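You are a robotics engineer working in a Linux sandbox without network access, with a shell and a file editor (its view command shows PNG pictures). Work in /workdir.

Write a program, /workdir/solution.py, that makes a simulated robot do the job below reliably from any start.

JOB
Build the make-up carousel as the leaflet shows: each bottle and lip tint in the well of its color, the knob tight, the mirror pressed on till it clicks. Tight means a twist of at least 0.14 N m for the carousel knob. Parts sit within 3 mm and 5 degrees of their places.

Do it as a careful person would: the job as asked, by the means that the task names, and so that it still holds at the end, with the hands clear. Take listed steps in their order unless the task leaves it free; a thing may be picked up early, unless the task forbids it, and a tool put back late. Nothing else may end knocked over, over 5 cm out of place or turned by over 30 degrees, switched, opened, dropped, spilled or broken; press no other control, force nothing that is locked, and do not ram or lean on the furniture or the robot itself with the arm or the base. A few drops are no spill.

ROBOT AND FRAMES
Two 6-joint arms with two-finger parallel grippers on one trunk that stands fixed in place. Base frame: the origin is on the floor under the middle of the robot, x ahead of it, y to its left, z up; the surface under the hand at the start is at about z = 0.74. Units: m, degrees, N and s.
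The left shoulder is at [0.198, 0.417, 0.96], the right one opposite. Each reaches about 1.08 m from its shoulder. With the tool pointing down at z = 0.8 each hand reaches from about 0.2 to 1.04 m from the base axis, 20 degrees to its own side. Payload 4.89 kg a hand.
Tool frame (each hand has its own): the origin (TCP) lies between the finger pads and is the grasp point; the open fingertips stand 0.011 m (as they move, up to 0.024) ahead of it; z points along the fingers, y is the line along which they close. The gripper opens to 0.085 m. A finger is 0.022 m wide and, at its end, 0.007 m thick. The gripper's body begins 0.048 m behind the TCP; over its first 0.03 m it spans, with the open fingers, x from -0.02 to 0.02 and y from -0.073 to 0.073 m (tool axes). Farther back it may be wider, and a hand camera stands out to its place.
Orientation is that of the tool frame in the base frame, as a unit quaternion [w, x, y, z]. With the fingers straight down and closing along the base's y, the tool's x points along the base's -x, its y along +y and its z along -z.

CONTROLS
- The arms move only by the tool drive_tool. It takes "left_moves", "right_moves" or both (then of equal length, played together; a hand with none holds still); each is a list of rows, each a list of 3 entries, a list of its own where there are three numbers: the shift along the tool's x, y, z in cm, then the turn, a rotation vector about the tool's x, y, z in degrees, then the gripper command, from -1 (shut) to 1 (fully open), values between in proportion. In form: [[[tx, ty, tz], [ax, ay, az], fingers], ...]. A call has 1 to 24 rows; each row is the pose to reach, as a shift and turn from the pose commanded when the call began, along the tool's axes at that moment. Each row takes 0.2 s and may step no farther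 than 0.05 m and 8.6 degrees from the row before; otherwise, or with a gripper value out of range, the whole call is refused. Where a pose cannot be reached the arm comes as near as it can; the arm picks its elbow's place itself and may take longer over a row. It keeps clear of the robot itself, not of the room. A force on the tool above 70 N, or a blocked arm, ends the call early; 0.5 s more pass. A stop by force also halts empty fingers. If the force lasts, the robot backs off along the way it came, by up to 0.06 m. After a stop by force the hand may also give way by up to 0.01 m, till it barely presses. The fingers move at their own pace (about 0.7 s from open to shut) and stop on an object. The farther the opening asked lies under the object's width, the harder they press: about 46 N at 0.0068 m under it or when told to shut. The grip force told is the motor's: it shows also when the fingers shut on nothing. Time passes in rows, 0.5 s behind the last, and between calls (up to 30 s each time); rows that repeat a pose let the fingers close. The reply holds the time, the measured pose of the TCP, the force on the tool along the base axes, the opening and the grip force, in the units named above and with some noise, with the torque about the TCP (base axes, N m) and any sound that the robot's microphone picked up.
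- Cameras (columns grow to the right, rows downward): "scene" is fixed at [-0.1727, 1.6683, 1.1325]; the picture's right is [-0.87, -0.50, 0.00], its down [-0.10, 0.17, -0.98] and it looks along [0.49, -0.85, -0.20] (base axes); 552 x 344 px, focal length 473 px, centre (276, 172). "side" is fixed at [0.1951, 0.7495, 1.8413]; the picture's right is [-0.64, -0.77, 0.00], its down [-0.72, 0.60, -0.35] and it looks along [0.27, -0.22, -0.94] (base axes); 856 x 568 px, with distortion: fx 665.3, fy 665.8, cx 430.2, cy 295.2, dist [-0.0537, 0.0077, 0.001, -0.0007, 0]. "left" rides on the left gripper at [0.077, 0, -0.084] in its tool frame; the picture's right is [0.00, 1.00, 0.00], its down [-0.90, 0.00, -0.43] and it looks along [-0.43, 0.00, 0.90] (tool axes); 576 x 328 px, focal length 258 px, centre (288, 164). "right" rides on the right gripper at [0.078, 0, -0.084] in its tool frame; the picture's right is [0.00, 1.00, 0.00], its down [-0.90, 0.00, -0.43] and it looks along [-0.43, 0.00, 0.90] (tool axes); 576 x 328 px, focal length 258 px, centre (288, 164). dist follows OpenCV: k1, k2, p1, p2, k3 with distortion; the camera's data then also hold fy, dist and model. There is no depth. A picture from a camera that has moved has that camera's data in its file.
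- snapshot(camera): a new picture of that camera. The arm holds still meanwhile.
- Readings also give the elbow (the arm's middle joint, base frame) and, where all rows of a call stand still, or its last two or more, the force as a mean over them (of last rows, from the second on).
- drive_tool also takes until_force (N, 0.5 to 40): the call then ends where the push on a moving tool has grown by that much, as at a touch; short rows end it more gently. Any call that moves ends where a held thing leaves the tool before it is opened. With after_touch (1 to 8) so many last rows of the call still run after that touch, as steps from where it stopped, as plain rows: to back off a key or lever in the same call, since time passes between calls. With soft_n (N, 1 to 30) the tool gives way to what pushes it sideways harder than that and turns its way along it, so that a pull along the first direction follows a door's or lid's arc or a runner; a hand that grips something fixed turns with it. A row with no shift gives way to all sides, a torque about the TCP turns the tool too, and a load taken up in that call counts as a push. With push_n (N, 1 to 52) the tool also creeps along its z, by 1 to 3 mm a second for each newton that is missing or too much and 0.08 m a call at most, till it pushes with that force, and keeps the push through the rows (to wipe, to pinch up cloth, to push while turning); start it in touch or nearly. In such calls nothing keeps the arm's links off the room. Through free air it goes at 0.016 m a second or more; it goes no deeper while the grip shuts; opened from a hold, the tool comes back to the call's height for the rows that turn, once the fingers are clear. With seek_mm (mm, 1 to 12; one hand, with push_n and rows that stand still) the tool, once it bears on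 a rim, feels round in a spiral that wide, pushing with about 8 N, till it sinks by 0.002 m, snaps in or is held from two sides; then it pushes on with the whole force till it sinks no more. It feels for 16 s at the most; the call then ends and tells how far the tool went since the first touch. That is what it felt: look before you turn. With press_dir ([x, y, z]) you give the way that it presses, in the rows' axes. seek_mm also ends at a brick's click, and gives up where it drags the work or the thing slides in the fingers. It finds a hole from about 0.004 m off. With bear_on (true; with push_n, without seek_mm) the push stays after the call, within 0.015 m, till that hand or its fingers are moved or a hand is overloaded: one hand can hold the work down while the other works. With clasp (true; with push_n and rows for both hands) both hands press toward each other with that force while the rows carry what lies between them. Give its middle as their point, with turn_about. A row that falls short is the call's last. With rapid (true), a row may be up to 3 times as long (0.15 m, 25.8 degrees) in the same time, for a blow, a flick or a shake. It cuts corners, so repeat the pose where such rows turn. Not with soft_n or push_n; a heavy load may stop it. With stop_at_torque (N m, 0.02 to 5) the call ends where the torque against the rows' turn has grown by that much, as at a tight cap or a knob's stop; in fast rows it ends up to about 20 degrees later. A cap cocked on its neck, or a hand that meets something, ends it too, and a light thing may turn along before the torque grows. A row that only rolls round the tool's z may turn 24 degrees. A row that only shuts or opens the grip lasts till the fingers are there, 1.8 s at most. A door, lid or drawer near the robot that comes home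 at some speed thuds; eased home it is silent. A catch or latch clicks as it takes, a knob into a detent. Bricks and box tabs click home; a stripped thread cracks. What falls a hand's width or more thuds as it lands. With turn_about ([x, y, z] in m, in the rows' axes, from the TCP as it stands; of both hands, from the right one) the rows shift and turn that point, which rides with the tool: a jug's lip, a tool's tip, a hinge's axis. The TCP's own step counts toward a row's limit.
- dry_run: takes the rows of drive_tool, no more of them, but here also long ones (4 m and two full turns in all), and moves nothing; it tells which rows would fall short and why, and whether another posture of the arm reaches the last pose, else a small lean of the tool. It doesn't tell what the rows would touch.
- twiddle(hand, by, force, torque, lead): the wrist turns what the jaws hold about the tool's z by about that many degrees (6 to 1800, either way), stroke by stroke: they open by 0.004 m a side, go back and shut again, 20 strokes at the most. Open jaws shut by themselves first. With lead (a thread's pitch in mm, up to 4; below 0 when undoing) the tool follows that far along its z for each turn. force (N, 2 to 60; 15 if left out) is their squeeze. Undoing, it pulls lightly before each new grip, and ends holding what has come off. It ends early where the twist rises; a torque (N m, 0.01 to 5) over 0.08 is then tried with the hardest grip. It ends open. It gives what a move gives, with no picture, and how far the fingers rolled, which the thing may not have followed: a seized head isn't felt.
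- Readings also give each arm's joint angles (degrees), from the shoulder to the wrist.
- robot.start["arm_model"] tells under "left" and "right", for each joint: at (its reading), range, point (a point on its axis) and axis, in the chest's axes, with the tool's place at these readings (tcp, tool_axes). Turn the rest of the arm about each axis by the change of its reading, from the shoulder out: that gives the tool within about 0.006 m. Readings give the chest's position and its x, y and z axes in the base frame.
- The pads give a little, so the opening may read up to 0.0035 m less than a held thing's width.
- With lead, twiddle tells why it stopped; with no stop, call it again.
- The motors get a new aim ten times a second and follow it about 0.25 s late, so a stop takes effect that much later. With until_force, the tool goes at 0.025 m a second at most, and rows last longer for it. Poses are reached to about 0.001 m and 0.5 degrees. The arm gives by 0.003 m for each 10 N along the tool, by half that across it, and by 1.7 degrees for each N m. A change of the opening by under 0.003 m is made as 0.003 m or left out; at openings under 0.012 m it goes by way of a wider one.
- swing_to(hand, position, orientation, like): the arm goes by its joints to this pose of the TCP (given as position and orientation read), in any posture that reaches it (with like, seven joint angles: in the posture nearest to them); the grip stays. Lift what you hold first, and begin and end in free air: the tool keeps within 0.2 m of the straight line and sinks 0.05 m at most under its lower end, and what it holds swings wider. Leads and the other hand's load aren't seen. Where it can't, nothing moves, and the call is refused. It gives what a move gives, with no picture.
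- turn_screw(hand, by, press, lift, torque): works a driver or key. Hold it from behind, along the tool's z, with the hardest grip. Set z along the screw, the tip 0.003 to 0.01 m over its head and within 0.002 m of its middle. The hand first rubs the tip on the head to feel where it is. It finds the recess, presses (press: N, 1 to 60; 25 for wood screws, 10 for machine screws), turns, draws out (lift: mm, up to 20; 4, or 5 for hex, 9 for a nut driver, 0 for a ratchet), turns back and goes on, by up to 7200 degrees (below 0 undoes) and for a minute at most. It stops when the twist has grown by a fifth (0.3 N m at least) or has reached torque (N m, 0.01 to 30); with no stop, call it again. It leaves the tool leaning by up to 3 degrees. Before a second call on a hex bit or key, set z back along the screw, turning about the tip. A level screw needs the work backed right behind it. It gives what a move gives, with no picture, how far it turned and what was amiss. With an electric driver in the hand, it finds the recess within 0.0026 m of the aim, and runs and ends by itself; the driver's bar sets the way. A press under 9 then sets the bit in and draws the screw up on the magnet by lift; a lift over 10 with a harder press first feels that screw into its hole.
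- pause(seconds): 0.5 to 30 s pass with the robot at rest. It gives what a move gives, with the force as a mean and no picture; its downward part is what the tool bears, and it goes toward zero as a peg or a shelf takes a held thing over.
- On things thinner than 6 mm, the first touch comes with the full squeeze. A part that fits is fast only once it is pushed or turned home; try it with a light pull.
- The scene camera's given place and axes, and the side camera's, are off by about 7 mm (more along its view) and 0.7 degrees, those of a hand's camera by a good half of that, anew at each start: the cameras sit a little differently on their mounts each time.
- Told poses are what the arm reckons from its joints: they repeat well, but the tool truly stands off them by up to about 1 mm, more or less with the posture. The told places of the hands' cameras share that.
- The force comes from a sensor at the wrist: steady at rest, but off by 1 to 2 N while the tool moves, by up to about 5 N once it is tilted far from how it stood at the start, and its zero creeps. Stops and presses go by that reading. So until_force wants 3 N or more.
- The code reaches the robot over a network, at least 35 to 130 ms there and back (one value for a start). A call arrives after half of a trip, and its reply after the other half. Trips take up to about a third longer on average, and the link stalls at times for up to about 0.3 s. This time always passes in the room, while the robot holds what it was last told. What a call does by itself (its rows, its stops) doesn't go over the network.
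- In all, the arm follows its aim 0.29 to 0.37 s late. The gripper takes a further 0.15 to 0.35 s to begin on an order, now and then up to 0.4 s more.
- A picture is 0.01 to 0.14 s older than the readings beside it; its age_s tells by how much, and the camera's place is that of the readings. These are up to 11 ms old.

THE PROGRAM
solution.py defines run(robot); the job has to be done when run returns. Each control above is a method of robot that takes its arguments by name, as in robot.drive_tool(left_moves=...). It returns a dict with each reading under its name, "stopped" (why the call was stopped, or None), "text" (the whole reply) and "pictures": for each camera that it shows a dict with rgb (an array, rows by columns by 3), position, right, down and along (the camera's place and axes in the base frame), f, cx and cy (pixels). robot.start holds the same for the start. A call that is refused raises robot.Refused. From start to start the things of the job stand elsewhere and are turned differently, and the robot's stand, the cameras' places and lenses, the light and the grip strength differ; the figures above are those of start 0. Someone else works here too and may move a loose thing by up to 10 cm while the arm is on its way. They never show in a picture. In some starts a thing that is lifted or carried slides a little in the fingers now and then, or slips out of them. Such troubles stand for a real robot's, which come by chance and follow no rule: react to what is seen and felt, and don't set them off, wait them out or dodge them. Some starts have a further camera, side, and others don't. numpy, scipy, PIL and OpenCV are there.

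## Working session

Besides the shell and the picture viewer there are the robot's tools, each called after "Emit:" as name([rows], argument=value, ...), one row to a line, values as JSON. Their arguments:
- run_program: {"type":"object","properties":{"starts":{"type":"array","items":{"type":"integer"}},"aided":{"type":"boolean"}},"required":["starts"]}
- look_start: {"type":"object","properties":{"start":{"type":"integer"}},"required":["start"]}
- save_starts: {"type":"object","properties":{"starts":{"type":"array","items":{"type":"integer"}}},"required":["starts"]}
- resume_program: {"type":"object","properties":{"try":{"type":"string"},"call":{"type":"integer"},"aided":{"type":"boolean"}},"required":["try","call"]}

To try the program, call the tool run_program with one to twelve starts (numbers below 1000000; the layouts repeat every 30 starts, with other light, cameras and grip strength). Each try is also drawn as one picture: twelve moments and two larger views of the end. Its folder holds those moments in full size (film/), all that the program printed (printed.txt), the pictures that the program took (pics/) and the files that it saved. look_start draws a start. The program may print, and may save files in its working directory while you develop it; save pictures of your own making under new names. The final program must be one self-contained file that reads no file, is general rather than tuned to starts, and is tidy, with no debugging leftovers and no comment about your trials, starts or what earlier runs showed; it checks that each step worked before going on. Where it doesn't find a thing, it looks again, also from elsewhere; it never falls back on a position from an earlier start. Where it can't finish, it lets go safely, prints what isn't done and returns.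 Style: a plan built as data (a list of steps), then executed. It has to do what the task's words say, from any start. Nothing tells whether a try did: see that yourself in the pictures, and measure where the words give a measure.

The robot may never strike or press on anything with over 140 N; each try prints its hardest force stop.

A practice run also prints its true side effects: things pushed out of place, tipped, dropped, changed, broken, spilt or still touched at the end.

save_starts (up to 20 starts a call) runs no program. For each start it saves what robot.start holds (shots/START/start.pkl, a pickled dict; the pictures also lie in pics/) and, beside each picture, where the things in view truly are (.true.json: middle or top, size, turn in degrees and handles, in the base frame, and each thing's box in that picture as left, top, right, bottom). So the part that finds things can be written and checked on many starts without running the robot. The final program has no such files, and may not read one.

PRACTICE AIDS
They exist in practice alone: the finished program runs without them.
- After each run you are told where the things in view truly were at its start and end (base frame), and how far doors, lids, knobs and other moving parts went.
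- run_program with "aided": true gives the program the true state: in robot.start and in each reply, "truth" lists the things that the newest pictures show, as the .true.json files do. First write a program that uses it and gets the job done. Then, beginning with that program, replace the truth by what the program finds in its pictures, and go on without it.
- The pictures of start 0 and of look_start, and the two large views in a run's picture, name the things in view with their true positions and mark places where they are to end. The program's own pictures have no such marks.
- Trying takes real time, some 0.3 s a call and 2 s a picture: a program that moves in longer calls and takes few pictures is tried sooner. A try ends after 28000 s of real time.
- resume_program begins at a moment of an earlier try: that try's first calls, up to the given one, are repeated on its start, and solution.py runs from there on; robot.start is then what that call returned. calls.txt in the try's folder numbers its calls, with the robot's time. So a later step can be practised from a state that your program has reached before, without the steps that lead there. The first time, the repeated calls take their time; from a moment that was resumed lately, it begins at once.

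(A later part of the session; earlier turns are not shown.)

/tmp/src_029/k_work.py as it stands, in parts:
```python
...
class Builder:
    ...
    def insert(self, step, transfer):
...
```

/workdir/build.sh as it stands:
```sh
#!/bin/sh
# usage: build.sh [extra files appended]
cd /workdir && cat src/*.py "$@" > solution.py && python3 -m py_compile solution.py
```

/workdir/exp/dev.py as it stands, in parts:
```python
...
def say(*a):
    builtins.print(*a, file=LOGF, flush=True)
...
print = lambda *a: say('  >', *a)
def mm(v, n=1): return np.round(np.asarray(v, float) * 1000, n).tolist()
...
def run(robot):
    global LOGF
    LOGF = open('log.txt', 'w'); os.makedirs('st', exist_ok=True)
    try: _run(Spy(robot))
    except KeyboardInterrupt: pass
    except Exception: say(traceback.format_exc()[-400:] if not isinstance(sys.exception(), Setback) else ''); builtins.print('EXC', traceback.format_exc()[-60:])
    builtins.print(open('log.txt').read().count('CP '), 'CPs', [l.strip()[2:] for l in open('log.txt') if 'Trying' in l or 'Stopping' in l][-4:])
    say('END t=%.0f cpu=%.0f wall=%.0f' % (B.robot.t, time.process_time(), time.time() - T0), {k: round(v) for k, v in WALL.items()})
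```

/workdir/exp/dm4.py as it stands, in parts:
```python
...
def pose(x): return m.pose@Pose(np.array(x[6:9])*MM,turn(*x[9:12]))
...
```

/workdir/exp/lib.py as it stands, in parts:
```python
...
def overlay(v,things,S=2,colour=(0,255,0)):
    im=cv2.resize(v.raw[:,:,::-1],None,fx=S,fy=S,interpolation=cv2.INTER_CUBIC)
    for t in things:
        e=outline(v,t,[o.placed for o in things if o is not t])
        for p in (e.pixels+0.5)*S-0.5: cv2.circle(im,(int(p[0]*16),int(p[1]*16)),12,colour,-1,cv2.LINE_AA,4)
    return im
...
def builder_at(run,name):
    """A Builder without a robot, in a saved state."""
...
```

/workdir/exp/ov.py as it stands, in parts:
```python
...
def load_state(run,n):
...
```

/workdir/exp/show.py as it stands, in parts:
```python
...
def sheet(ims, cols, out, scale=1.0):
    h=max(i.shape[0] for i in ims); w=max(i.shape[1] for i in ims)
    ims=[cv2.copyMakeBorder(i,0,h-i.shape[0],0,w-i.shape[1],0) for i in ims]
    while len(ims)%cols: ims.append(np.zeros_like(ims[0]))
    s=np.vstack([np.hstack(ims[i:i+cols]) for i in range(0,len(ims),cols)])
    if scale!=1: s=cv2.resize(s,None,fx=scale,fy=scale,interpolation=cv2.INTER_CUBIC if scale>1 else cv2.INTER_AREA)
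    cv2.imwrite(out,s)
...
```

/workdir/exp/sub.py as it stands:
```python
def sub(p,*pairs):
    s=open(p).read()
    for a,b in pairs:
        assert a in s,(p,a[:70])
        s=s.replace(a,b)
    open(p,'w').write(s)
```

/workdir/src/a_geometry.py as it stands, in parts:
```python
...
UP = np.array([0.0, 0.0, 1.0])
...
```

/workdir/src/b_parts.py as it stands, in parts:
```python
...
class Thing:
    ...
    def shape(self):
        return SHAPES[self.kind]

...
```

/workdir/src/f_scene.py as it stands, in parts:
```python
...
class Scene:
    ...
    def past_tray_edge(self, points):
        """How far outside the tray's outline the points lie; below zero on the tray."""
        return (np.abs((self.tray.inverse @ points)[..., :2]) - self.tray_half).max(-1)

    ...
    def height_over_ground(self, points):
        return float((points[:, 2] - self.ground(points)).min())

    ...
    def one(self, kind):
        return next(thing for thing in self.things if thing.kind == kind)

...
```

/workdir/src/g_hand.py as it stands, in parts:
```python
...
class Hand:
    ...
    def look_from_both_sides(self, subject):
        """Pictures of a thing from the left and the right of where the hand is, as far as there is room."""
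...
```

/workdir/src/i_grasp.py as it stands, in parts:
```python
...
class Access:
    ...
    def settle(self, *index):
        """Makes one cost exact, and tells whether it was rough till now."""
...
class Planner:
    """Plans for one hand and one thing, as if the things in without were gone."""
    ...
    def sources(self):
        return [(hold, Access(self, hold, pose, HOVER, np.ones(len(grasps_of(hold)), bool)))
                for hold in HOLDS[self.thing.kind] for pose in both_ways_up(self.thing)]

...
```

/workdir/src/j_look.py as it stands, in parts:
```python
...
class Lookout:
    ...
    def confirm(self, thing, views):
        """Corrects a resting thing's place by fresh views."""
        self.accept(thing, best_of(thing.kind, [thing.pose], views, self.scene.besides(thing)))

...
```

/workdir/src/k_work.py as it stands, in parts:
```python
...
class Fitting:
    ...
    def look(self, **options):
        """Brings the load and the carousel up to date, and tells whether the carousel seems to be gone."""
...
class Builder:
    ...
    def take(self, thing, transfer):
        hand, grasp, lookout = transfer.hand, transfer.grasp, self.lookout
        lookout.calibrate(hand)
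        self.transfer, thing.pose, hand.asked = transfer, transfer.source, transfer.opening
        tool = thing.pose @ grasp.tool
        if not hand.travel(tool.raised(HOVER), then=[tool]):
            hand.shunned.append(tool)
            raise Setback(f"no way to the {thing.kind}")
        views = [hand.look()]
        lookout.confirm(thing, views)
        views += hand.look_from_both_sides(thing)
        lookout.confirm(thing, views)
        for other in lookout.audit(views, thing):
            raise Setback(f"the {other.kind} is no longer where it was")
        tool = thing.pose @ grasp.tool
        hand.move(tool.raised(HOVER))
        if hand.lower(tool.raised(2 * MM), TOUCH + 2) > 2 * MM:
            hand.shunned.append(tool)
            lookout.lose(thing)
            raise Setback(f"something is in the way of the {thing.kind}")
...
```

```bash
cd /workdir; ./lg 031_start33 150 | sed -n '/^CP 3/,/^CP 4/p' | head -8; ./lg 031_start36 150 | grep -E "^(take|> |!|CP|#.*(left the|heard))" | grep -v touch | head -50
```

```text
CP 3 call 212 t=331 cpu=234 pic=60 divider
take #212 divider left c3 lean -7 world 8/7 tip [-4.0,0,23.0] gap 6
seen divider 0.34 [-1.87,-1.0,-0.25] [-0.1,0,0.4] t0
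! accept the divider is no longer where it was
! take the divider is no longer where it was
> Trying again: the divider is no longer where it was.
take #227 divider left c3 lean -8 world 7/7 tip [4.0,0,23.0] gap 6
seen divider 0.80 [-0.64,-0.19,-0.28] [0,0,0.1] t0
CP 0 call 57 t=63 cpu=231 pic=18 bearing
take #67 bearing left c17 lean 7 world 8/7 tip [0,0,3.0] gap 6
> bearing pressed 114.6
> pushed 0.2
> seated bearing 0.49 [0.6,-0.3,-0.8] 0.5 True
CP 1 call 127 t=171 cpu=235 pic=33 large tier
take #127 large tier left c15 lean 38 world 38/38 tip [-3.0,6.0,19.0] gap 6
> seated large tier 0.8 [-0.6,-0.4,0.8] 0.1 True
CP 2 call 165 t=237 cpu=244 pic=45 divider
take #165 divider left c3 lean 7 world 7/8 tip [0,0,20.0] gap 6
> seated divider 0.62 [0.1,0.1,-0.6] 0 True
CP 3 call 196 t=285 cpu=249 pic=55 divider
take #196 divider left c11 lean 8 world 7/7 tip [0,0,20.0] gap 6
> seated divider 0.56 [0.4,-0.1,-0.4] 0 True
CP 4 call 236 t=346 cpu=256 pic=68 divider
take #236 divider left c9 lean 7 world 8/8 tip [0,0,20.0] gap 6
> seated divider 0.58 [-0.4,0,-0.8] 0 True
CP 5 call 264 t=388 cpu=260 pic=77 divider
take #264 divider right c2 lean 7 world 7/7 tip [0,0,23.0] gap 6
> caught -1.9
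> seated divider 0.61 [0.5,-0.6,-0.5] 0.6 True
CP 6 call 319 t=474 cpu=268 pic=94 red bottle
take #319 red bottle left c1 lean 7 world 8/8 tip [0,0,35.0] gap 6
> seated red bottle 0.65 [0,-0.1,-0.8] 0 True
CP 7 call 353 t=535 cpu=278 pic=104 teal bottle
take #353 teal bottle left c2 lean 7 world 8/8 tip [0,0,35.0] gap 6
> seated teal bottle 0.76 [-0.2,-0.1,-1.2] 0 True
CP 8 call 383 t=579 cpu=283 pic=114 yellow bottle
take #383 yellow bottle left c0 lean -0 world 0/0 tip [0,0,35.0] gap 6
> seated yellow bottle 0.77 [0.3,0,-0.2] 0 True
CP 9 call 413 t=623 cpu=289 pic=124 blue bottle
take #413 blue bottle left c1 lean 0 world 0/0 tip [0,0,35.0] gap 6
> caught 5.6
> gauge -4.8
> blue bottle pressed 5.3
> seated blue bottle 0.14 [6.0,7.5,8.0] 0 True
> Trying again: the blue bottle is not on its seat.
take #488 blue bottle left c32 lean 30 world 58/48 tip [0,0,42.0] gap 6
> Trying again: no way to the large tier.
take #535 blue bottle left c45 lean 38 world 52/55 tip [0,-4.0,44.0] gap 6
> Trying again: no way to the large tier.
take #582 blue bottle left c44 lean 38 world 53/55 tip [0,-4.0,44.0] gap 6
> Trying again: no way to the large tier.
take #629 blue bottle left c48 lean 37 world 54/55 tip [0,-4.0,44.0] gap 6
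> Trying again: no way to the large tier.
take #676 blue bottle left c48 lean 37 world 52/55 tip [0,-4.0,48.0] gap 6
> Trying again: no way to the large tier.
take #723 blue bottle left c49 lean 37 world 53/55 tip [0,-4.0,48.0] gap 6
> Trying again: no way to the large tier.
take #770 blue bottle left c51 lean 38 world 52/55 tip [0,-4.0,48.0] gap 6
```

```bash
cd /workdir; cat > /tmp/p.py <<'E'
import sys; sys.path.insert(0,'/workdir/exp')
from sub import sub
sub('/workdir/src/k_work.py',
('''        views = [hand.look()]
        lookout.confirm(thing, views)
        views += hand.look_from_both_sides(thing)
''','''        views = [hand.look(), *hand.look_from_both_sides(thing)]
'''))
sub('/workdir/exp/dev.py',
("""    say('END t=%.0f cpu=%.0f wall=%.0f' %""","""    import resource; say('MB', resource.getrusage(0).ru_maxrss >> 10)
    say('END t=%.0f cpu=%.0f wall=%.0f' %"""))
E
python /tmp/p.py; ./build.sh exp/dev.py; rm -rf runs/031_start{30,38,39,40,41,55,34,35,37,44}
```

```text
(no output)
```

Emit:
run_program(starts=[30,34,35,36,37,38,39,40,44,55], aided=true)

```text
start 30: the program ran to its end; ended at 1177 s after 838 calls; force stops 0; side effects: none; picture: runs/032_start30/film.png
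truly, at the start (base frame, m): carousel foot middle [0.484, 0.51, 0.829], turned -90.0 degrees; turntable bearing middle [0.34, 0.683, 0.752], turned 145.0 degrees; large carousel tier middle [0.495, 0.815, 0.765], turned 176.0 degrees; carousel divider middle [0.455, 0.165, 0.773], turned -90.0 degrees; carousel divider middle [0.491, 0.165, 0.773], turned -90.0 degrees; carousel divider middle [0.527, 0.165, 0.773], turned -90.0 degrees; carousel divider middle [0.563, 0.165, 0.773], turned -90.0 degrees; red nail lacquer middle [0.367, 0.375, 0.779], turned -21.0 degrees; teal nail lacquer middle [0.314, 0.765, 0.779], turned -95.0 degrees; yellow nail lacquer middle [0.446, 0.351, 0.779], turned 84.0 degrees; blue nail lacquer middle [0.335, 0.834, 0.779], turned 4.0 degrees; carousel spacer middle [0.336, 0.26, 0.771], turned -168.0 degrees; small carousel tier middle [0.534, 0.33, 0.767], turned -90.0 degrees; pink lip tint middle [0.306, 0.167, 0.781], turned -139.0 degrees; orange lip tint middle [0.369, 0.583, 0.781], turned 164.0 degrees; purple lip tint middle [0.274, 0.58, 0.773], turned -145.0 degrees
truly, at the end (base frame, m): carousel foot middle [0.484, 0.51, 0.829], turned -90.0 degrees; turntable bearing middle [0.485, 0.51, 0.772], turned 116.0 degrees; large carousel tier middle [0.484, 0.509, 0.794], turned -180.0 degrees; carousel divider middle [0.426, 0.509, 0.807], turned 0.0 degrees; carousel divider middle [0.484, 0.452, 0.807], turned 90.0 degrees; carousel divider middle [0.541, 0.51, 0.807], turned 1.0 degrees; carousel divider middle [0.483, 0.566, 0.807], turned -90.0 degrees; red nail lacquer middle [0.437, 0.463, 0.813], turned -6.0 degrees; teal nail lacquer middle [0.53, 0.464, 0.813], turned -152.0 degrees; yellow nail lacquer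 middle [0.53, 0.555, 0.813], turned 100.0 degrees; blue nail lacquer middle [0.438, 0.556, 0.813], turned -56.0 degrees; carousel spacer middle [0.484, 0.509, 0.834], turned 93.0 degrees; small carousel tier middle [0.484, 0.509, 0.876], turned 180.0 degrees; pink lip tint middle [0.445, 0.51, 0.895], turned -94.0 degrees; orange lip tint middle [0.483, 0.472, 0.895], turned -150.0 degrees; purple lip tint middle [0.522, 0.509, 0.895], turned -176.0 degrees
19 CPs ['Trying again: the large tier has slipped out of the fingers.', 'Trying again: the large tier is no longer where it was.', 'Stopping: there is no way to take the mirror. Not done: mirror.']

start 34: the program ran to its end; ended at 1042 s after 738 calls; force stops 0; side effects: none; picture: runs/032_start34/film.png
truly, at the start (base frame, m): carousel foot middle [0.745, 0.026, 0.829], turned 85.0 degrees; turntable bearing middle [0.767, 0.216, 0.752], turned -135.0 degrees; large carousel tier middle [0.95, 0.174, 0.765], turned -135.0 degrees; carousel divider middle [0.509, -0.205, 0.773], turned -135.0 degrees; carousel divider middle [0.535, -0.231, 0.773], turned -135.0 degrees; carousel divider middle [0.56, -0.256, 0.773], turned -135.0 degrees; carousel divider middle [0.585, -0.281, 0.773], turned -135.0 degrees; red nail lacquer middle [0.525, -0.021, 0.779], turned -62.0 degrees; teal nail lacquer middle [0.853, 0.262, 0.779], turned 90.0 degrees; yellow nail lacquer middle [0.566, 0.091, 0.779], turned -4.0 degrees; blue nail lacquer middle [0.858, 0.322, 0.779], turned 134.0 degrees; carousel spacer middle [0.407, -0.074, 0.771], turned 168.0 degrees; small carousel tier middle [0.647, -0.166, 0.767], turned -34.0 degrees; pink lip tint middle [0.576, -0.001, 0.781], turned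 10.0 degrees; orange lip tint middle [0.626, 0.105, 0.781], turned 60.0 degrees; purple lip tint middle [0.603, 0.145, 0.773], turned 33.0 degrees
truly, at the end (base frame, m): carousel foot middle [0.745, 0.026, 0.829], turned 85.0 degrees; turntable bearing middle [0.745, 0.026, 0.772], turned -150.0 degrees; large carousel tier middle [0.745, 0.027, 0.794], turned -134.0 degrees; carousel divider middle [0.705, -0.014, 0.807], turned -135.0 degrees; carousel divider middle [0.785, -0.013, 0.807], turned 136.0 degrees; carousel divider middle [0.785, 0.068, 0.807], turned 45.0 degrees; carousel divider middle [0.704, 0.066, 0.807], turned -44.0 degrees; red nail lacquer middle [0.745, -0.038, 0.813], turned -62.0 degrees; teal nail lacquer middle [0.81, 0.027, 0.813], turned 75.0 degrees; yellow nail lacquer middle [0.745, 0.092, 0.813], turned -18.0 degrees; blue nail lacquer middle [0.679, 0.026, 0.813], turned 106.0 degrees; carousel spacer middle [0.745, 0.027, 0.834], turned -147.0 degrees; small carousel tier middle [0.745, 0.027, 0.876], turned -134.0 degrees; pink lip tint middle [0.718, 0.0, 0.895], turned 72.0 degrees; orange lip tint middle [0.772, 0.0, 0.895], turned 45.0 degrees; purple lip tint middle [0.772, 0.053, 0.895], turned 79.0 degrees
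19 CPs ['Stopping: there is no way to take the mirror. Not done: mirror.']

start 35: the program ran to its end; ended at 1204 s after 829 calls; force stops 0; side effects: none; picture: runs/032_start35/film.png
truly, at the start (base frame, m): carousel foot middle [0.774, -0.047, 0.829], turned -135.0 degrees; turntable bearing middle [0.754, 0.125, 0.752], turned -67.0 degrees; large carousel tier middle [0.951, 0.108, 0.765], turned -135.0 degrees; carousel divider middle [0.509, -0.27, 0.773], turned -135.0 degrees; carousel divider middle [0.534, -0.296, 0.773], turned -135.0 degrees; carousel divider middle [0.56, -0.321, 0.773], turned -135.0 degrees; carousel divider middle [0.585, -0.347, 0.773], turned -135.0 degrees; red nail lacquer middle [0.528, -0.059, 0.779], turned 161.0 degrees; teal nail lacquer middle [0.844, 0.17, 0.779], turned 138.0 degrees; yellow nail lacquer middle [0.489, -0.114, 0.779], turned 77.0 degrees; blue nail lacquer middle [0.888, 0.259, 0.779], turned 69.0 degrees; carousel spacer middle [0.571, 0.078, 0.752], turned -137.0 degrees; small carousel tier middle [0.681, -0.21, 0.767], turned -135.0 degrees; pink lip tint middle [0.407, -0.175, 0.781], turned 12.0 degrees; orange lip tint middle [0.624, -0.089, 0.781], turned 123.0 degrees; purple lip tint middle [0.692, 0.095, 0.781], turned -143.0 degrees
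truly, at the end (base frame, m): carousel foot middle [0.774, -0.047, 0.829], turned -136.0 degrees; turntable bearing middle [0.774, -0.047, 0.772], turned -98.0 degrees; large carousel tier middle [0.774, -0.046, 0.794], turned -136.0 degrees; carousel divider middle [0.733, -0.086, 0.807], turned 45.0 degrees; carousel divider middle [0.813, -0.087, 0.807], turned -46.0 degrees; carousel divider middle [0.815, -0.006, 0.807], turned -135.0 degrees; carousel divider middle [0.734, -0.006, 0.807], turned 134.0 degrees; red nail lacquer middle [0.774, -0.112, 0.813], turned 146.0 degrees; teal nail lacquer middle [0.839, -0.047, 0.813], turned 123.0 degrees; yellow nail lacquer middle [0.775, 0.019, 0.813], turned 91.0 degrees; blue nail lacquer middle [0.709, -0.046, 0.813], turned 39.0 degrees; carousel spacer middle [0.774, -0.046, 0.834], turned 126.0 degrees; small carousel tier middle [0.774, -0.046, 0.876], turned -135.0 degrees; pink lip tint middle [0.746, -0.073, 0.895], turned 87.0 degrees; orange lip tint middle [0.801, -0.073, 0.895], turned 123.0 degrees; purple lip tint middle [0.8, -0.019, 0.895], turned -83.0 degrees
19 CPs []

start 36: the program ran to its end; ended at 1814 s after 1412 calls; force stops 0; side effects: none; picture: runs/032_start36/film.png
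truly, at the start (base frame, m): carousel foot middle [0.774, -0.052, 0.829], turned -135.0 degrees; turntable bearing middle [0.748, 0.122, 0.752], turned -36.0 degrees; large carousel tier middle [0.95, 0.103, 0.765], turned -135.0 degrees; carousel divider middle [0.509, -0.276, 0.773], turned -135.0 degrees; carousel divider middle [0.535, -0.301, 0.773], turned -135.0 degrees; carousel divider middle [0.56, -0.327, 0.773], turned -135.0 degrees; carousel divider middle [0.585, -0.352, 0.773], turned -135.0 degrees; red nail lacquer middle [0.646, -0.09, 0.779], turned -42.0 degrees; teal nail lacquer middle [0.777, 0.227, 0.779], turned 168.0 degrees; yellow nail lacquer middle [0.645, 0.099, 0.779], turned -143.0 degrees; blue nail lacquer middle [0.849, 0.206, 0.779], turned -138.0 degrees; carousel spacer middle [0.593, 0.033, 0.771], turned -30.0 degrees; small carousel tier middle [0.648, -0.252, 0.767], turned 164.0 degrees; pink lip tint middle [0.486, -0.165, 0.781], turned -40.0 degrees; orange lip tint middle [0.533, 0.047, 0.749], turned -143.0 degrees; purple lip tint middle [0.462, -0.114, 0.781], turned 150.0 degrees
truly, at the end (base frame, m): carousel foot middle [0.774, -0.052, 0.829], turned -136.0 degrees; turntable bearing middle [0.774, -0.052, 0.772], turned -65.0 degrees; large carousel tier middle [0.773, -0.052, 0.794], turned -134.0 degrees; carousel divider middle [0.734, -0.093, 0.807], turned 46.0 degrees; carousel divider middle [0.815, -0.091, 0.807], turned -44.0 degrees; carousel divider middle [0.812, -0.011, 0.807], turned -134.0 degrees; carousel divider middle [0.732, -0.013, 0.807], turned 137.0 degrees; red nail lacquer middle [0.775, -0.117, 0.813], turned -55.0 degrees; teal nail lacquer middle [0.838, -0.05, 0.813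], turned 136.0 degrees; yellow nail lacquer middle [0.771, 0.013, 0.813], turned -156.0 degrees; blue nail lacquer middle [0.708, -0.054, 0.813], turned -168.0 degrees; carousel spacer middle [0.774, -0.052, 0.834], turned -11.0 degrees; small carousel tier middle [0.774, -0.052, 0.876], turned -128.0 degrees; pink lip tint middle [0.75, -0.081, 0.895], turned 43.0 degrees; orange lip tint middle [0.804, -0.075, 0.895], turned -143.0 degrees; purple lip tint middle [0.797, -0.021, 0.895], turned 97.0 degrees
19 CPs ['Trying again: the mirror is nowhere to be seen.', 'Trying again: the mirror is nowhere to be seen.', 'Trying again: the mirror is nowhere to be seen.', 'Stopping: the mirror could not be put in its place. Not done: mirror.']

start 37: the program ran to its end; ended at 1187 s after 874 calls; force stops 0; side effects: none; picture: runs/032_start37/film.png
truly, at the start (base frame, m): carousel foot middle [0.809, 0.054, 0.829], turned -135.0 degrees; turntable bearing middle [0.782, 0.314, 0.752], turned -51.0 degrees; large carousel tier middle [0.986, 0.209, 0.765], turned -135.0 degrees; carousel divider middle [0.544, -0.17, 0.773], turned -135.0 degrees; carousel divider middle [0.57, -0.195, 0.773], turned -135.0 degrees; carousel divider middle [0.595, -0.221, 0.773], turned -135.0 degrees; carousel divider middle [0.621, -0.246, 0.773], turned -135.0 degrees; red nail lacquer middle [0.741, 0.16, 0.779], turned -92.0 degrees; teal nail lacquer middle [0.887, 0.381, 0.779], turned 5.0 degrees; yellow nail lacquer middle [0.66, 0.139, 0.779], turned 19.0 degrees; blue nail lacquer middle [1.007, 0.362, 0.779], turned 64.0 degrees; carousel spacer middle [0.461, -0.05, 0.771], turned -48.0 degrees; small carousel tier middle [0.717, -0.109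, 0.767], turned -135.0 degrees; pink lip tint middle [0.553, 0.14, 0.749], turned 47.0 degrees; orange lip tint middle [0.739, 0.255, 0.781], turned 127.0 degrees; purple lip tint middle [0.515, -0.026, 0.781], turned -169.0 degrees
truly, at the end (base frame, m): carousel foot middle [0.809, 0.053, 0.829], turned -135.0 degrees; turntable bearing middle [0.809, 0.053, 0.772], turned 68.0 degrees; large carousel tier middle [0.809, 0.053, 0.794], turned -134.0 degrees; carousel divider middle [0.77, 0.012, 0.807], turned -134.0 degrees; carousel divider middle [0.851, 0.014, 0.807], turned 136.0 degrees; carousel divider middle [0.849, 0.094, 0.807], turned 46.0 degrees; carousel divider middle [0.768, 0.093, 0.807], turned -45.0 degrees; red nail lacquer middle [0.811, -0.011, 0.813], turned -92.0 degrees; teal nail lacquer middle [0.875, 0.054, 0.813], turned -10.0 degrees; yellow nail lacquer middle [0.808, 0.118, 0.813], turned 5.0 degrees; blue nail lacquer middle [0.744, 0.052, 0.813], turned 50.0 degrees; carousel spacer middle [0.81, 0.053, 0.834], turned -23.0 degrees; small carousel tier middle [0.809, 0.053, 0.876], turned -134.0 degrees; pink lip tint middle [0.783, 0.026, 0.895], turned -133.0 degrees; orange lip tint middle [0.836, 0.027, 0.895], turned 99.0 degrees; purple lip tint middle [0.836, 0.081, 0.895], turned -92.0 degrees
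19 CPs ['Trying again: the divider is no longer where it was.', 'Trying again: the fingers have missed the mirror.']

start 38: the program ran to its end; ended at 1309 s after 920 calls; force stops 0; side effects: none; picture: runs/032_start38/film.png
truly, at the start (base frame, m): carousel foot middle [0.434, 0.51, 0.829], turned -90.0 degrees; turntable bearing middle [0.302, 0.636, 0.752], turned 8.0 degrees; large carousel tier middle [0.449, 0.745, 0.765], turned -90.0 degrees; carousel divider middle [0.405, 0.165, 0.773], turned -90.0 degrees; carousel divider middle [0.441, 0.165, 0.773], turned -90.0 degrees; carousel divider middle [0.477, 0.165, 0.773], turned -90.0 degrees; carousel divider middle [0.513, 0.165, 0.773], turned -90.0 degrees; red nail lacquer middle [0.288, 0.491, 0.779], turned 134.0 degrees; teal nail lacquer middle [0.261, 0.8, 0.779], turned -142.0 degrees; yellow nail lacquer middle [0.246, 0.224, 0.779], turned 90.0 degrees; blue nail lacquer middle [0.28, 0.871, 0.779], turned 157.0 degrees; carousel spacer middle [0.196, 0.402, 0.752], turned 85.0 degrees; small carousel tier middle [0.495, 0.342, 0.767], turned -105.0 degrees; pink lip tint middle [0.357, 0.253, 0.781], turned 83.0 degrees; orange lip tint middle [0.248, 0.576, 0.781], turned -178.0 degrees; purple lip tint middle [0.358, 0.342, 0.781], turned 102.0 degrees
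truly, at the end (base frame, m): carousel foot middle [0.434, 0.51, 0.829], turned -90.0 degrees; turntable bearing middle [0.435, 0.51, 0.772], turned -3.0 degrees; large carousel tier middle [0.435, 0.51, 0.794], turned -91.0 degrees; carousel divider middle [0.434, 0.454, 0.807], turned 89.0 degrees; carousel divider middle [0.491, 0.51, 0.807], turned -1.0 degrees; carousel divider middle [0.436, 0.567, 0.807], turned -91.0 degrees; carousel divider middle [0.378, 0.511, 0.807], turned -1.0 degrees; red nail lacquer middle [0.48, 0.464, 0.813], turned 118.0 degrees; teal nail lacquer middle [0.482, 0.555, 0.813], turned 171.0 degrees; yellow nail lacquer middle [0.389, 0.558, 0.813], turned 165.0 degrees; carousel spacer middle [0.435, 0.511, 0.834], turned 112.0 degrees; small carousel tier middle [0.434, 0.511, 0.876], turned -92.0 degrees; pink lip tint middle [0.433, 0.473, 0.895], turned 157.0 degrees; orange lip tint middle [0.472, 0.509, 0.895], turned 135.0 degrees; purple lip tint middle [0.435, 0.549, 0.895], turned 160.0 degrees; brown lip tint middle [0.396, 0.511, 0.895], turned 72.0 degrees
19 CPs ['Trying again: the bearing has slipped out of the fingers.']

start 39: the program ran to its end; ended at 566 s after 404 calls; force stops 0; side effects: none; picture: runs/032_start39/film.png
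truly, at the start (base frame, m): carousel foot middle [0.758, 0.175, 0.829], turned 114.0 degrees; turntable bearing middle [0.767, 0.358, 0.752], turned -135.0 degrees; large carousel tier middle [0.95, 0.315, 0.765], turned -135.0 degrees; carousel divider middle [0.509, -0.064, 0.773], turned -135.0 degrees; carousel divider middle [0.535, -0.089, 0.773], turned -135.0 degrees; carousel divider middle [0.56, -0.115, 0.773], turned -135.0 degrees; carousel divider middle [0.585, -0.14, 0.773], turned -135.0 degrees; red nail lacquer middle [0.584, 0.137, 0.779], turned -4.0 degrees; teal nail lacquer middle [0.784, 0.422, 0.779], turned 2.0 degrees; yellow nail lacquer middle [0.523, 0.151, 0.779], turned 129.0 degrees; blue nail lacquer middle [0.844, 0.445, 0.779], turned -99.0 degrees; carousel spacer middle [0.583, 0.308, 0.752], turned 45.0 degrees; small carousel tier middle [0.637, -0.025, 0.767], turned -24.0 degrees; pink lip tint middle [0.596, 0.19, 0.781], turned 77.0 degrees; orange lip tint middle [0.451, 0.168, 0.749], turned 38.0 degrees; purple lip tint middle [0.673, 0.328, 0.781], turned -3.0 degrees
truly, at the end (base frame, m): carousel foot middle [0.758, 0.175, 0.829], turned 114.0 degrees; turntable bearing middle [0.758, 0.175, 0.772], turned -174.0 degrees; large carousel tier middle [0.759, 0.175, 0.794], turned -136.0 degrees; carousel divider middle [0.718, 0.136, 0.807], turned -136.0 degrees; carousel divider middle [0.797, 0.133, 0.807], turned -46.0 degrees; carousel divider middle [0.393, 0.001, 0.75], turned 135.0 degrees; carousel divider middle [0.586, -0.14, 0.773], turned -135.0 degrees; red nail lacquer middle [0.584, 0.137, 0.779], turned -3.0 degrees; teal nail lacquer middle [0.784, 0.422, 0.779], turned 2.0 degrees;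 yellow nail lacquer middle [0.523, 0.151, 0.779], turned 129.0 degrees; blue nail lacquer middle [0.844, 0.445, 0.779], turned -99.0 degrees; carousel spacer middle [0.583, 0.308, 0.752], turned 45.0 degrees; small carousel tier middle [0.637, -0.025, 0.767], turned -24.0 degrees; pink lip tint middle [0.596, 0.19, 0.781], turned 77.0 degrees; orange lip tint middle [0.451, 0.168, 0.749], turned 38.0 degrees; purple lip tint middle [0.673, 0.328, 0.781], turned -2.0 degrees
4 CPs ['Trying again: the divider is not on its seat.', 'Trying again: the divider is no longer where it was.', 'Stopping: the divider could not be put in its place. Not done: divider, divider, divider, red bottle, teal bottle, yellow bottle, blue bottle, spacer, small tier, washer, knob, pink tint, orange tint, purple tint, brown tint, mirror.']

start 40: the program ran to its end; ended at 1196 s after 869 calls; force stops 0; side effects: none; picture: runs/032_start40/film.png
truly, at the start (base frame, m): carousel foot middle [0.774, 0.16, 0.829], turned -135.0 degrees; turntable bearing middle [0.733, 0.41, 0.751], turned -58.0 degrees; large carousel tier middle [1.01, 0.4, 0.765], turned 45.0 degrees; carousel divider middle [0.509, -0.064, 0.773], turned -135.0 degrees; carousel divider middle [0.535, -0.089, 0.773], turned -135.0 degrees; carousel divider middle [0.56, -0.115, 0.773], turned -135.0 degrees; carousel divider middle [0.585, -0.14, 0.773], turned -135.0 degrees; red nail lacquer middle [0.598, 0.173, 0.779], turned -87.0 degrees; teal nail lacquer middle [0.787, 0.445, 0.779], turned -4.0 degrees; yellow nail lacquer middle [0.493, 0.135, 0.779], turned -163.0 degrees; blue nail lacquer middle [0.878, 0.456, 0.779], turned -13.0 degrees; carousel spacer middle [0.632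, 0.357, 0.752], turned 39.0 degrees; small carousel tier middle [0.622, -0.022, 0.767], turned 47.0 degrees; pink lip tint middle [0.631, 0.129, 0.781], turned 152.0 degrees; orange lip tint middle [0.663, 0.072, 0.781], turned -10.0 degrees; purple lip tint middle [0.624, 0.279, 0.781], turned 169.0 degrees
truly, at the end (base frame, m): carousel foot middle [0.773, 0.159, 0.829], turned -135.0 degrees; turntable bearing middle [0.773, 0.159, 0.772], turned -48.0 degrees; large carousel tier middle [0.773, 0.159, 0.794], turned 58.0 degrees; carousel divider middle [0.803, 0.208, 0.807], turned 58.0 degrees; carousel divider middle [0.725, 0.189, 0.807], turned 148.0 degrees; carousel divider middle [0.743, 0.111, 0.807], turned -122.0 degrees; carousel divider middle [0.822, 0.129, 0.807], turned 149.0 degrees; red nail lacquer middle [0.758, 0.223, 0.813], turned -89.0 degrees; teal nail lacquer middle [0.71, 0.144, 0.813], turned -35.0 degrees; yellow nail lacquer middle [0.788, 0.096, 0.813], turned -164.0 degrees; blue nail lacquer middle [0.836, 0.174, 0.813], turned -30.0 degrees; carousel spacer middle [0.773, 0.159, 0.834], turned 7.0 degrees; small carousel tier middle [0.773, 0.159, 0.876], turned 59.0 degrees; pink lip tint middle [0.793, 0.191, 0.895], turned -149.0 degrees; orange lip tint middle [0.741, 0.178, 0.895], turned -11.0 degrees; purple lip tint middle [0.754, 0.127, 0.895], turned -147.0 degrees
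19 CPs ['Trying again: the bearing has slipped out of the fingers.']

start 44: the program ran to its end; ended at 1139 s after 806 calls; force stops 0; side effects: none; picture: runs/032_start44/film.png
truly, at the start (base frame, m): carousel foot middle [0.774, 0.089, 0.829], turned -135.0 degrees; turntable bearing middle [0.733, 0.296, 0.752], turned -174.0 degrees; large carousel tier middle [0.95, 0.245, 0.765], turned -135.0 degrees; carousel divider middle [0.509, -0.134, 0.773], turned -135.0 degrees; carousel divider middle [0.535, -0.16, 0.773], turned -135.0 degrees; carousel divider middle [0.56, -0.185, 0.773], turned -135.0 degrees; carousel divider middle [0.585, -0.211, 0.773], turned -135.0 degrees; red nail lacquer middle [0.566, 0.143, 0.779], turned 126.0 degrees; teal nail lacquer middle [0.894, 0.444, 0.779], turned 97.0 degrees; yellow nail lacquer middle [0.512, 0.017, 0.779], turned 103.0 degrees; blue nail lacquer middle [0.921, 0.393, 0.779], turned -67.0 degrees; carousel spacer middle [0.544, -0.042, 0.771], turned 145.0 degrees; small carousel tier middle [0.682, -0.074, 0.767], turned -135.0 degrees; pink lip tint middle [0.687, 0.224, 0.781], turned 179.0 degrees; orange lip tint middle [0.489, 0.069, 0.781], turned -170.0 degrees; purple lip tint middle [0.619, 0.202, 0.781], turned -131.0 degrees
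truly, at the end (base frame, m): carousel foot middle [0.774, 0.089, 0.829], turned -135.0 degrees; turntable bearing middle [0.774, 0.089, 0.772], turned 142.0 degrees; large carousel tier middle [0.774, 0.089, 0.794], turned -133.0 degrees; carousel divider middle [0.736, 0.047, 0.807], turned -133.0 degrees; carousel divider middle [0.816, 0.051, 0.807], turned 137.0 degrees; carousel divider middle [0.813, 0.132, 0.807], turned 47.0 degrees; carousel divider middle [0.732, 0.128, 0.807], turned 137.0 degrees; red nail lacquer middle [0.777, 0.025, 0.813], turned 112.0 degrees; teal nail lacquer middle [0.839, 0.092, 0.813], turned 69.0 degrees; yellow nail lacquer middle [0.772, 0.155, 0.813], turned 106.0 degrees; blue nail lacquer middle [0.709, 0.086, 0.813], turned -81.0 degrees; carousel spacer middle [0.774, 0.09, 0.834], turned 174.0 degrees; small carousel tier middle [0.774, 0.089, 0.876], turned -134.0 degrees; pink lip tint middle [0.748, 0.061, 0.895], turned -150.0 degrees; orange lip tint middle [0.801, 0.063, 0.895], turned -167.0 degrees; purple lip tint middle [0.8, 0.116, 0.895], turned -69.0 degrees
19 CPs []

start 55: the program ran to its end; ended at 1263 s after 836 calls; force stops 0; side effects: none; picture: runs/032_start55/film.png
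truly, at the start (base frame, m): carousel foot middle [0.434, 0.46, 0.829], turned -90.0 degrees; turntable bearing middle [0.245, 0.551, 0.752], turned 137.0 degrees; large carousel tier middle [0.449, 0.695, 0.765], turned -90.0 degrees; carousel divider middle [0.405, 0.115, 0.773], turned -90.0 degrees; carousel divider middle [0.441, 0.115, 0.773], turned -90.0 degrees; carousel divider middle [0.477, 0.115, 0.773], turned -90.0 degrees; carousel divider middle [0.513, 0.115, 0.773], turned -90.0 degrees; red nail lacquer middle [0.409, 0.302, 0.779], turned 143.0 degrees; teal nail lacquer middle [0.26, 0.691, 0.779], turned 67.0 degrees; yellow nail lacquer middle [0.3, 0.427, 0.779], turned 155.0 degrees; blue nail lacquer middle [0.329, 0.775, 0.779], turned 4.0 degrees; carousel spacer middle [0.413, 0.213, 0.771], turned 75.0 degrees; small carousel tier middle [0.498, 0.248, 0.767], turned 90.0 degrees; pink lip tint middle [0.245, 0.306, 0.781], turned 42.0 degrees; orange lip tint middle [0.327, 0.321, 0.781], turned 161.0 degrees; purple lip tint middle [0.257, 0.412, 0.781], turned -104.0 degrees
truly, at the end (base frame, m): carousel foot middle [0.435, 0.461, 0.829], turned -90.0 degrees; turntable bearing middle [0.435, 0.46, 0.772], turned 142.0 degrees; large carousel tier middle [0.435, 0.461, 0.794], turned -91.0 degrees; carousel divider middle [0.434, 0.404, 0.807], turned 89.0 degrees; carousel divider middle [0.491, 0.46, 0.807], turned -1.0 degrees; carousel divider middle [0.435, 0.518, 0.807], turned -90.0 degrees; carousel divider middle [0.378, 0.462, 0.807], turned 0.0 degrees; red nail lacquer middle [0.48, 0.415, 0.813], turned 157.0 degrees; teal nail lacquer middle [0.48, 0.506, 0.813], turned 20.0 degrees; yellow nail lacquer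 middle [0.389, 0.508, 0.813], turned 166.0 degrees; blue nail lacquer middle [0.388, 0.416, 0.813], turned -43.0 degrees; carousel spacer middle [0.435, 0.461, 0.834], turned -157.0 degrees; small carousel tier middle [0.435, 0.461, 0.876], turned -89.0 degrees; pink lip tint middle [0.436, 0.422, 0.895], turned 13.0 degrees; orange lip tint middle [0.473, 0.462, 0.895], turned 162.0 degrees; purple lip tint middle [0.434, 0.498, 0.895], turned -28.0 degrees
19 CPs ['Trying again: the fingers have missed the bearing.', 'Stopping: there is no way to take the mirror. Not done: mirror.']
```

View /workdir/runs/032_start44/film.png

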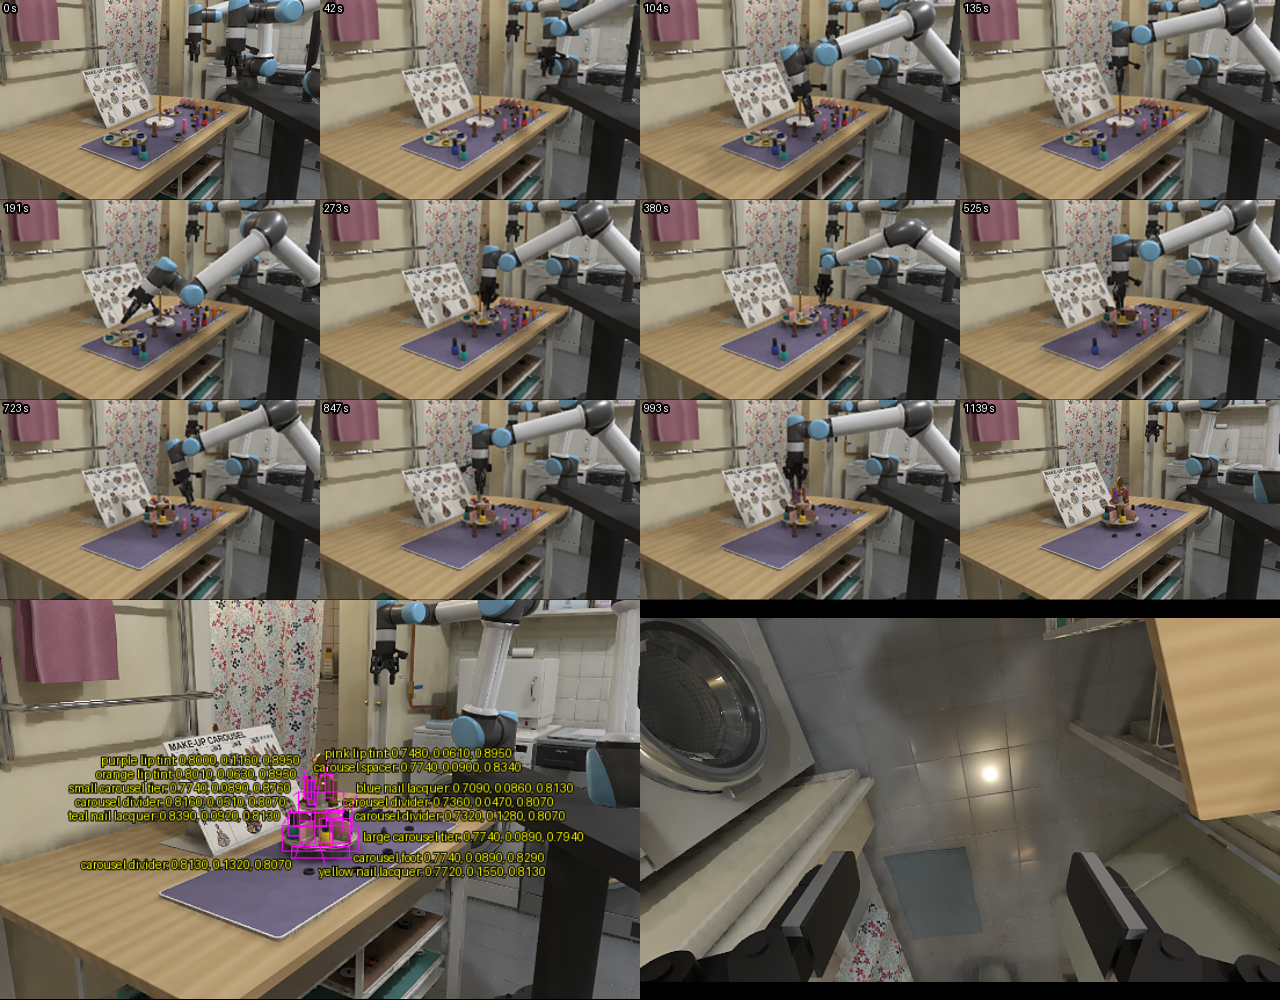

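```bash
cd /workdir; cp solution.py /tmp/solution_032.py; rm -rf /tmp/src_032; cp -r src /tmp/src_032; for s in 30 34 55 36 37 35 38 40 44; do echo "== $s $(tail -n2 runs/032_start$s/log.txt | tr '\n' ' ' | cut -c1-60)"; ./lg 032_start$s 130 | sed -n '/^CP 18/,$p' | grep -E "^(take|> |!|seen mirror.* t[0-9]+$|#.*(left the|heard))" | awk '/^seen/ {if (s++) next} /^take/ {s=1} {print}' | uniq | head -14; done
```

```text
== 30 MB 282 END t=1177 cpu=192 wall=1802 {'dry_run': 43, 'drive_t
seen mirror 0.72 [-0.33,-0.08,-1.1] [-1.7,0.2,0] t97
> Stopping: there is no way to take the mirror. Not done: mirror.
== 34 MB 279 END t=1042 cpu=157 wall=1673 {'dry_run': 30, 'drive_t
seen mirror 0.76 [-0.19,0.58,-0.07] [1.6,2.1,-0.7] t97
> Stopping: there is no way to take the mirror. Not done: mirror.
== 55 MB 283 END t=1263 cpu=210 wall=1936 {'dry_run': 43, 'drive_t
seen mirror 0.71 [0.22,0.5,0.65] [0.6,-0.7,-0.2] t97
> Stopping: there is no way to take the mirror. Not done: mirror.
== 36 MB 285 END t=1814 cpu=320 wall=2466 {'dry_run': 107, 'drive_
seen mirror 0.63 [-0.99,-0.22,0.13] [1.0,0.3,-1.5] t95
take #849 mirror right c23 lean -45 world 50/45 tip [0,4.0,33.0] gap 6
> caught 2.8
> gauge -2.8
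> caught -0.6
> press touch -1.4
> seated mirror 0.2 [-3.0,1.5,-4.0] 0 False
> Trying again: the mirror is not on its seat.
> Trying again: the mirror is nowhere to be seen.
> Stopping: the mirror could not be put in its place. Not done: mirror.
== 37 MB 288 END t=1187 cpu=185 wall=1875 {'dry_run': 36, 'drive_t
seen mirror 0.54 [-1.26,-0.73,4.59] [-0.2,-0.8,0] t96
take #796 mirror left c22 lean 75 world 21/75 tip [0,-1.0,33.0] gap 6
#808 { z=776.1 F=[1.3,-0.7,0.7] w=0 | r 1: the held thing left the tool; the commanded pose is now the measured one
! take the fingers have missed the mirror
> Trying again: the fingers have missed the mirror.
take #828 mirror left c18 lean 60 world 36/60 tip [0,0,32.0] gap 6
> press touch 5.0
#861 uf12.1 z=960.1 F=[-0.5,-1.0,24.4] w=52.0 | heard: snap
> seated mirror 0.75 [-0.7,0.8,0] 0.2 True
== 35 MB 283 END t=1204 cpu=175 wall=1827 {'dry_run': 41, 'drive_t
seen mirror 0.70 [-0.23,-0.02,1.63] [0.8,-2.4,0.5] t96
take #774 mirror right c19 lean -45 world 51/45 tip [0,2.0,33.0] gap 6
> press touch 1.6
#807 uf11.1 z=966.1 F=[-3.2,1.1,24.2] w=52.0 | heard: snap
> seated mirror 0.47 [0.3,0.1,-0.4] 0 True
== 38 MB 281 END t=1309 cpu=233 wall=2004 {'dry_run': 46, 'drive_t
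seen mirror 0.65 [0.12,1.02,1.15] [2.2,0.1,0.2] t93
take #878 mirror left c62 lean 68 world 26/67 tip [0,-2.0,32.0] gap 6
> press touch 0.8
#910 uf7.79 z=958.9 F=[-4.2,-0.6,7.5] w=51.8 | heard: snap r 2: TOUCH
> seated mirror 0.76 [-0.3,0.1,-0.4] 0 True
== 40 MB 281 END t=1196 cpu=179 wall=1946 {'dry_run': 37, 'drive_t
seen mirror 0.74 [0.36,-0.36,0.34] [-0.3,2.0,-0.1] t92
take #807 mirror left c24 lean 60 world 32/60 tip [0,2.0,32.0] gap 6
> caught -0.8
> caught -1.8
> caught -2.0
> gauge -1.0
> press touch 1.5
#856 uf15.5 z=960.9 F=[-2.7,-0.6,20.6] w=51.8 | heard: snap
> seated mirror 0.75 [-0.5,0.3,-0.3] 0 True
== 44 MB 281 END t=1138 cpu=166 wall=1769 {'dry_run': 35, 'drive_t
seen mirror 0.77 [0.4,-0.12,-0.94] [0,-2.2,0.5] t98
take #756 mirror left c18 lean 45 world 53/45 tip [0,2.0,33.0] gap 6
> caught -1.8
> press touch 1.5
#794 uf5.70 z=964.7 F=[0.4,0.7,27.4] w=51.9 | heard: snap
> seated mirror 0.71 [-0.6,0.6,0.1] 0 True
```

```bash
cd /workdir; export OMP_NUM_THREADS=1 OPENBLAS_NUM_THREADS=1; cd exp; cat > t1.py <<'E'
from ov import *
ims=[]
for s in (30,34,55):
    run='032_start%d'%s; n=len(glob.glob(f'/workdir/runs/{run}/st/*.pkl'))
    b=builder_at(run,'st/%03d'%n); th=b.scene.one('mirror'); print(s,n,np.round(th.pose.p,3),np.round(th.pose.axis,2),np.round(th.pose.R[:,1],2),'edge',mm(b.scene.past_tray_edge(th.pose@(UP*0.041))),'hog',mm(b.scene.height_over_ground(th.pose@th.shape.cloud)))
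    for h in b.hands:
        P=Planner(h,th); A=P.sources[0][1]; idx=np.argwhere(np.isfinite(A.costs)); 
        for i in idx[:400]: A.settle(*i)
        print(' ',h.side,len(idx),np.isfinite(A.costs).sum())
    for k in (n-1,):
        v,T,S=load_state(run,k); v.raw=(255*(v.raw/255.)**0.8).astype(np.uint8); ims.append(overlay(v,T,1.3)[60:360,170:580])
sheet(ims,3,'/workdir/pics/a.png')
E
python t1.py
```

```text
30 249 [0.44  0.212 0.758] [-0.99  0.03 -0.1 ] [-0.1  -0.03  0.99] edge -102.2 hog -1.4
  left 47 0
  right 61 0
34 222 [ 0.639 -0.281  0.759] [-0.77 -0.63 -0.1 ] [-0.07 -0.08  0.99] edge -6.7 hog -0.6
  left 9 0
  right 296 0
55 248 [0.305 0.142 0.761] [-0.39  0.91 -0.13] [-0.07  0.11  0.99] edge -56.1 hog 0.3
  left 172 0
  right 287 0
```

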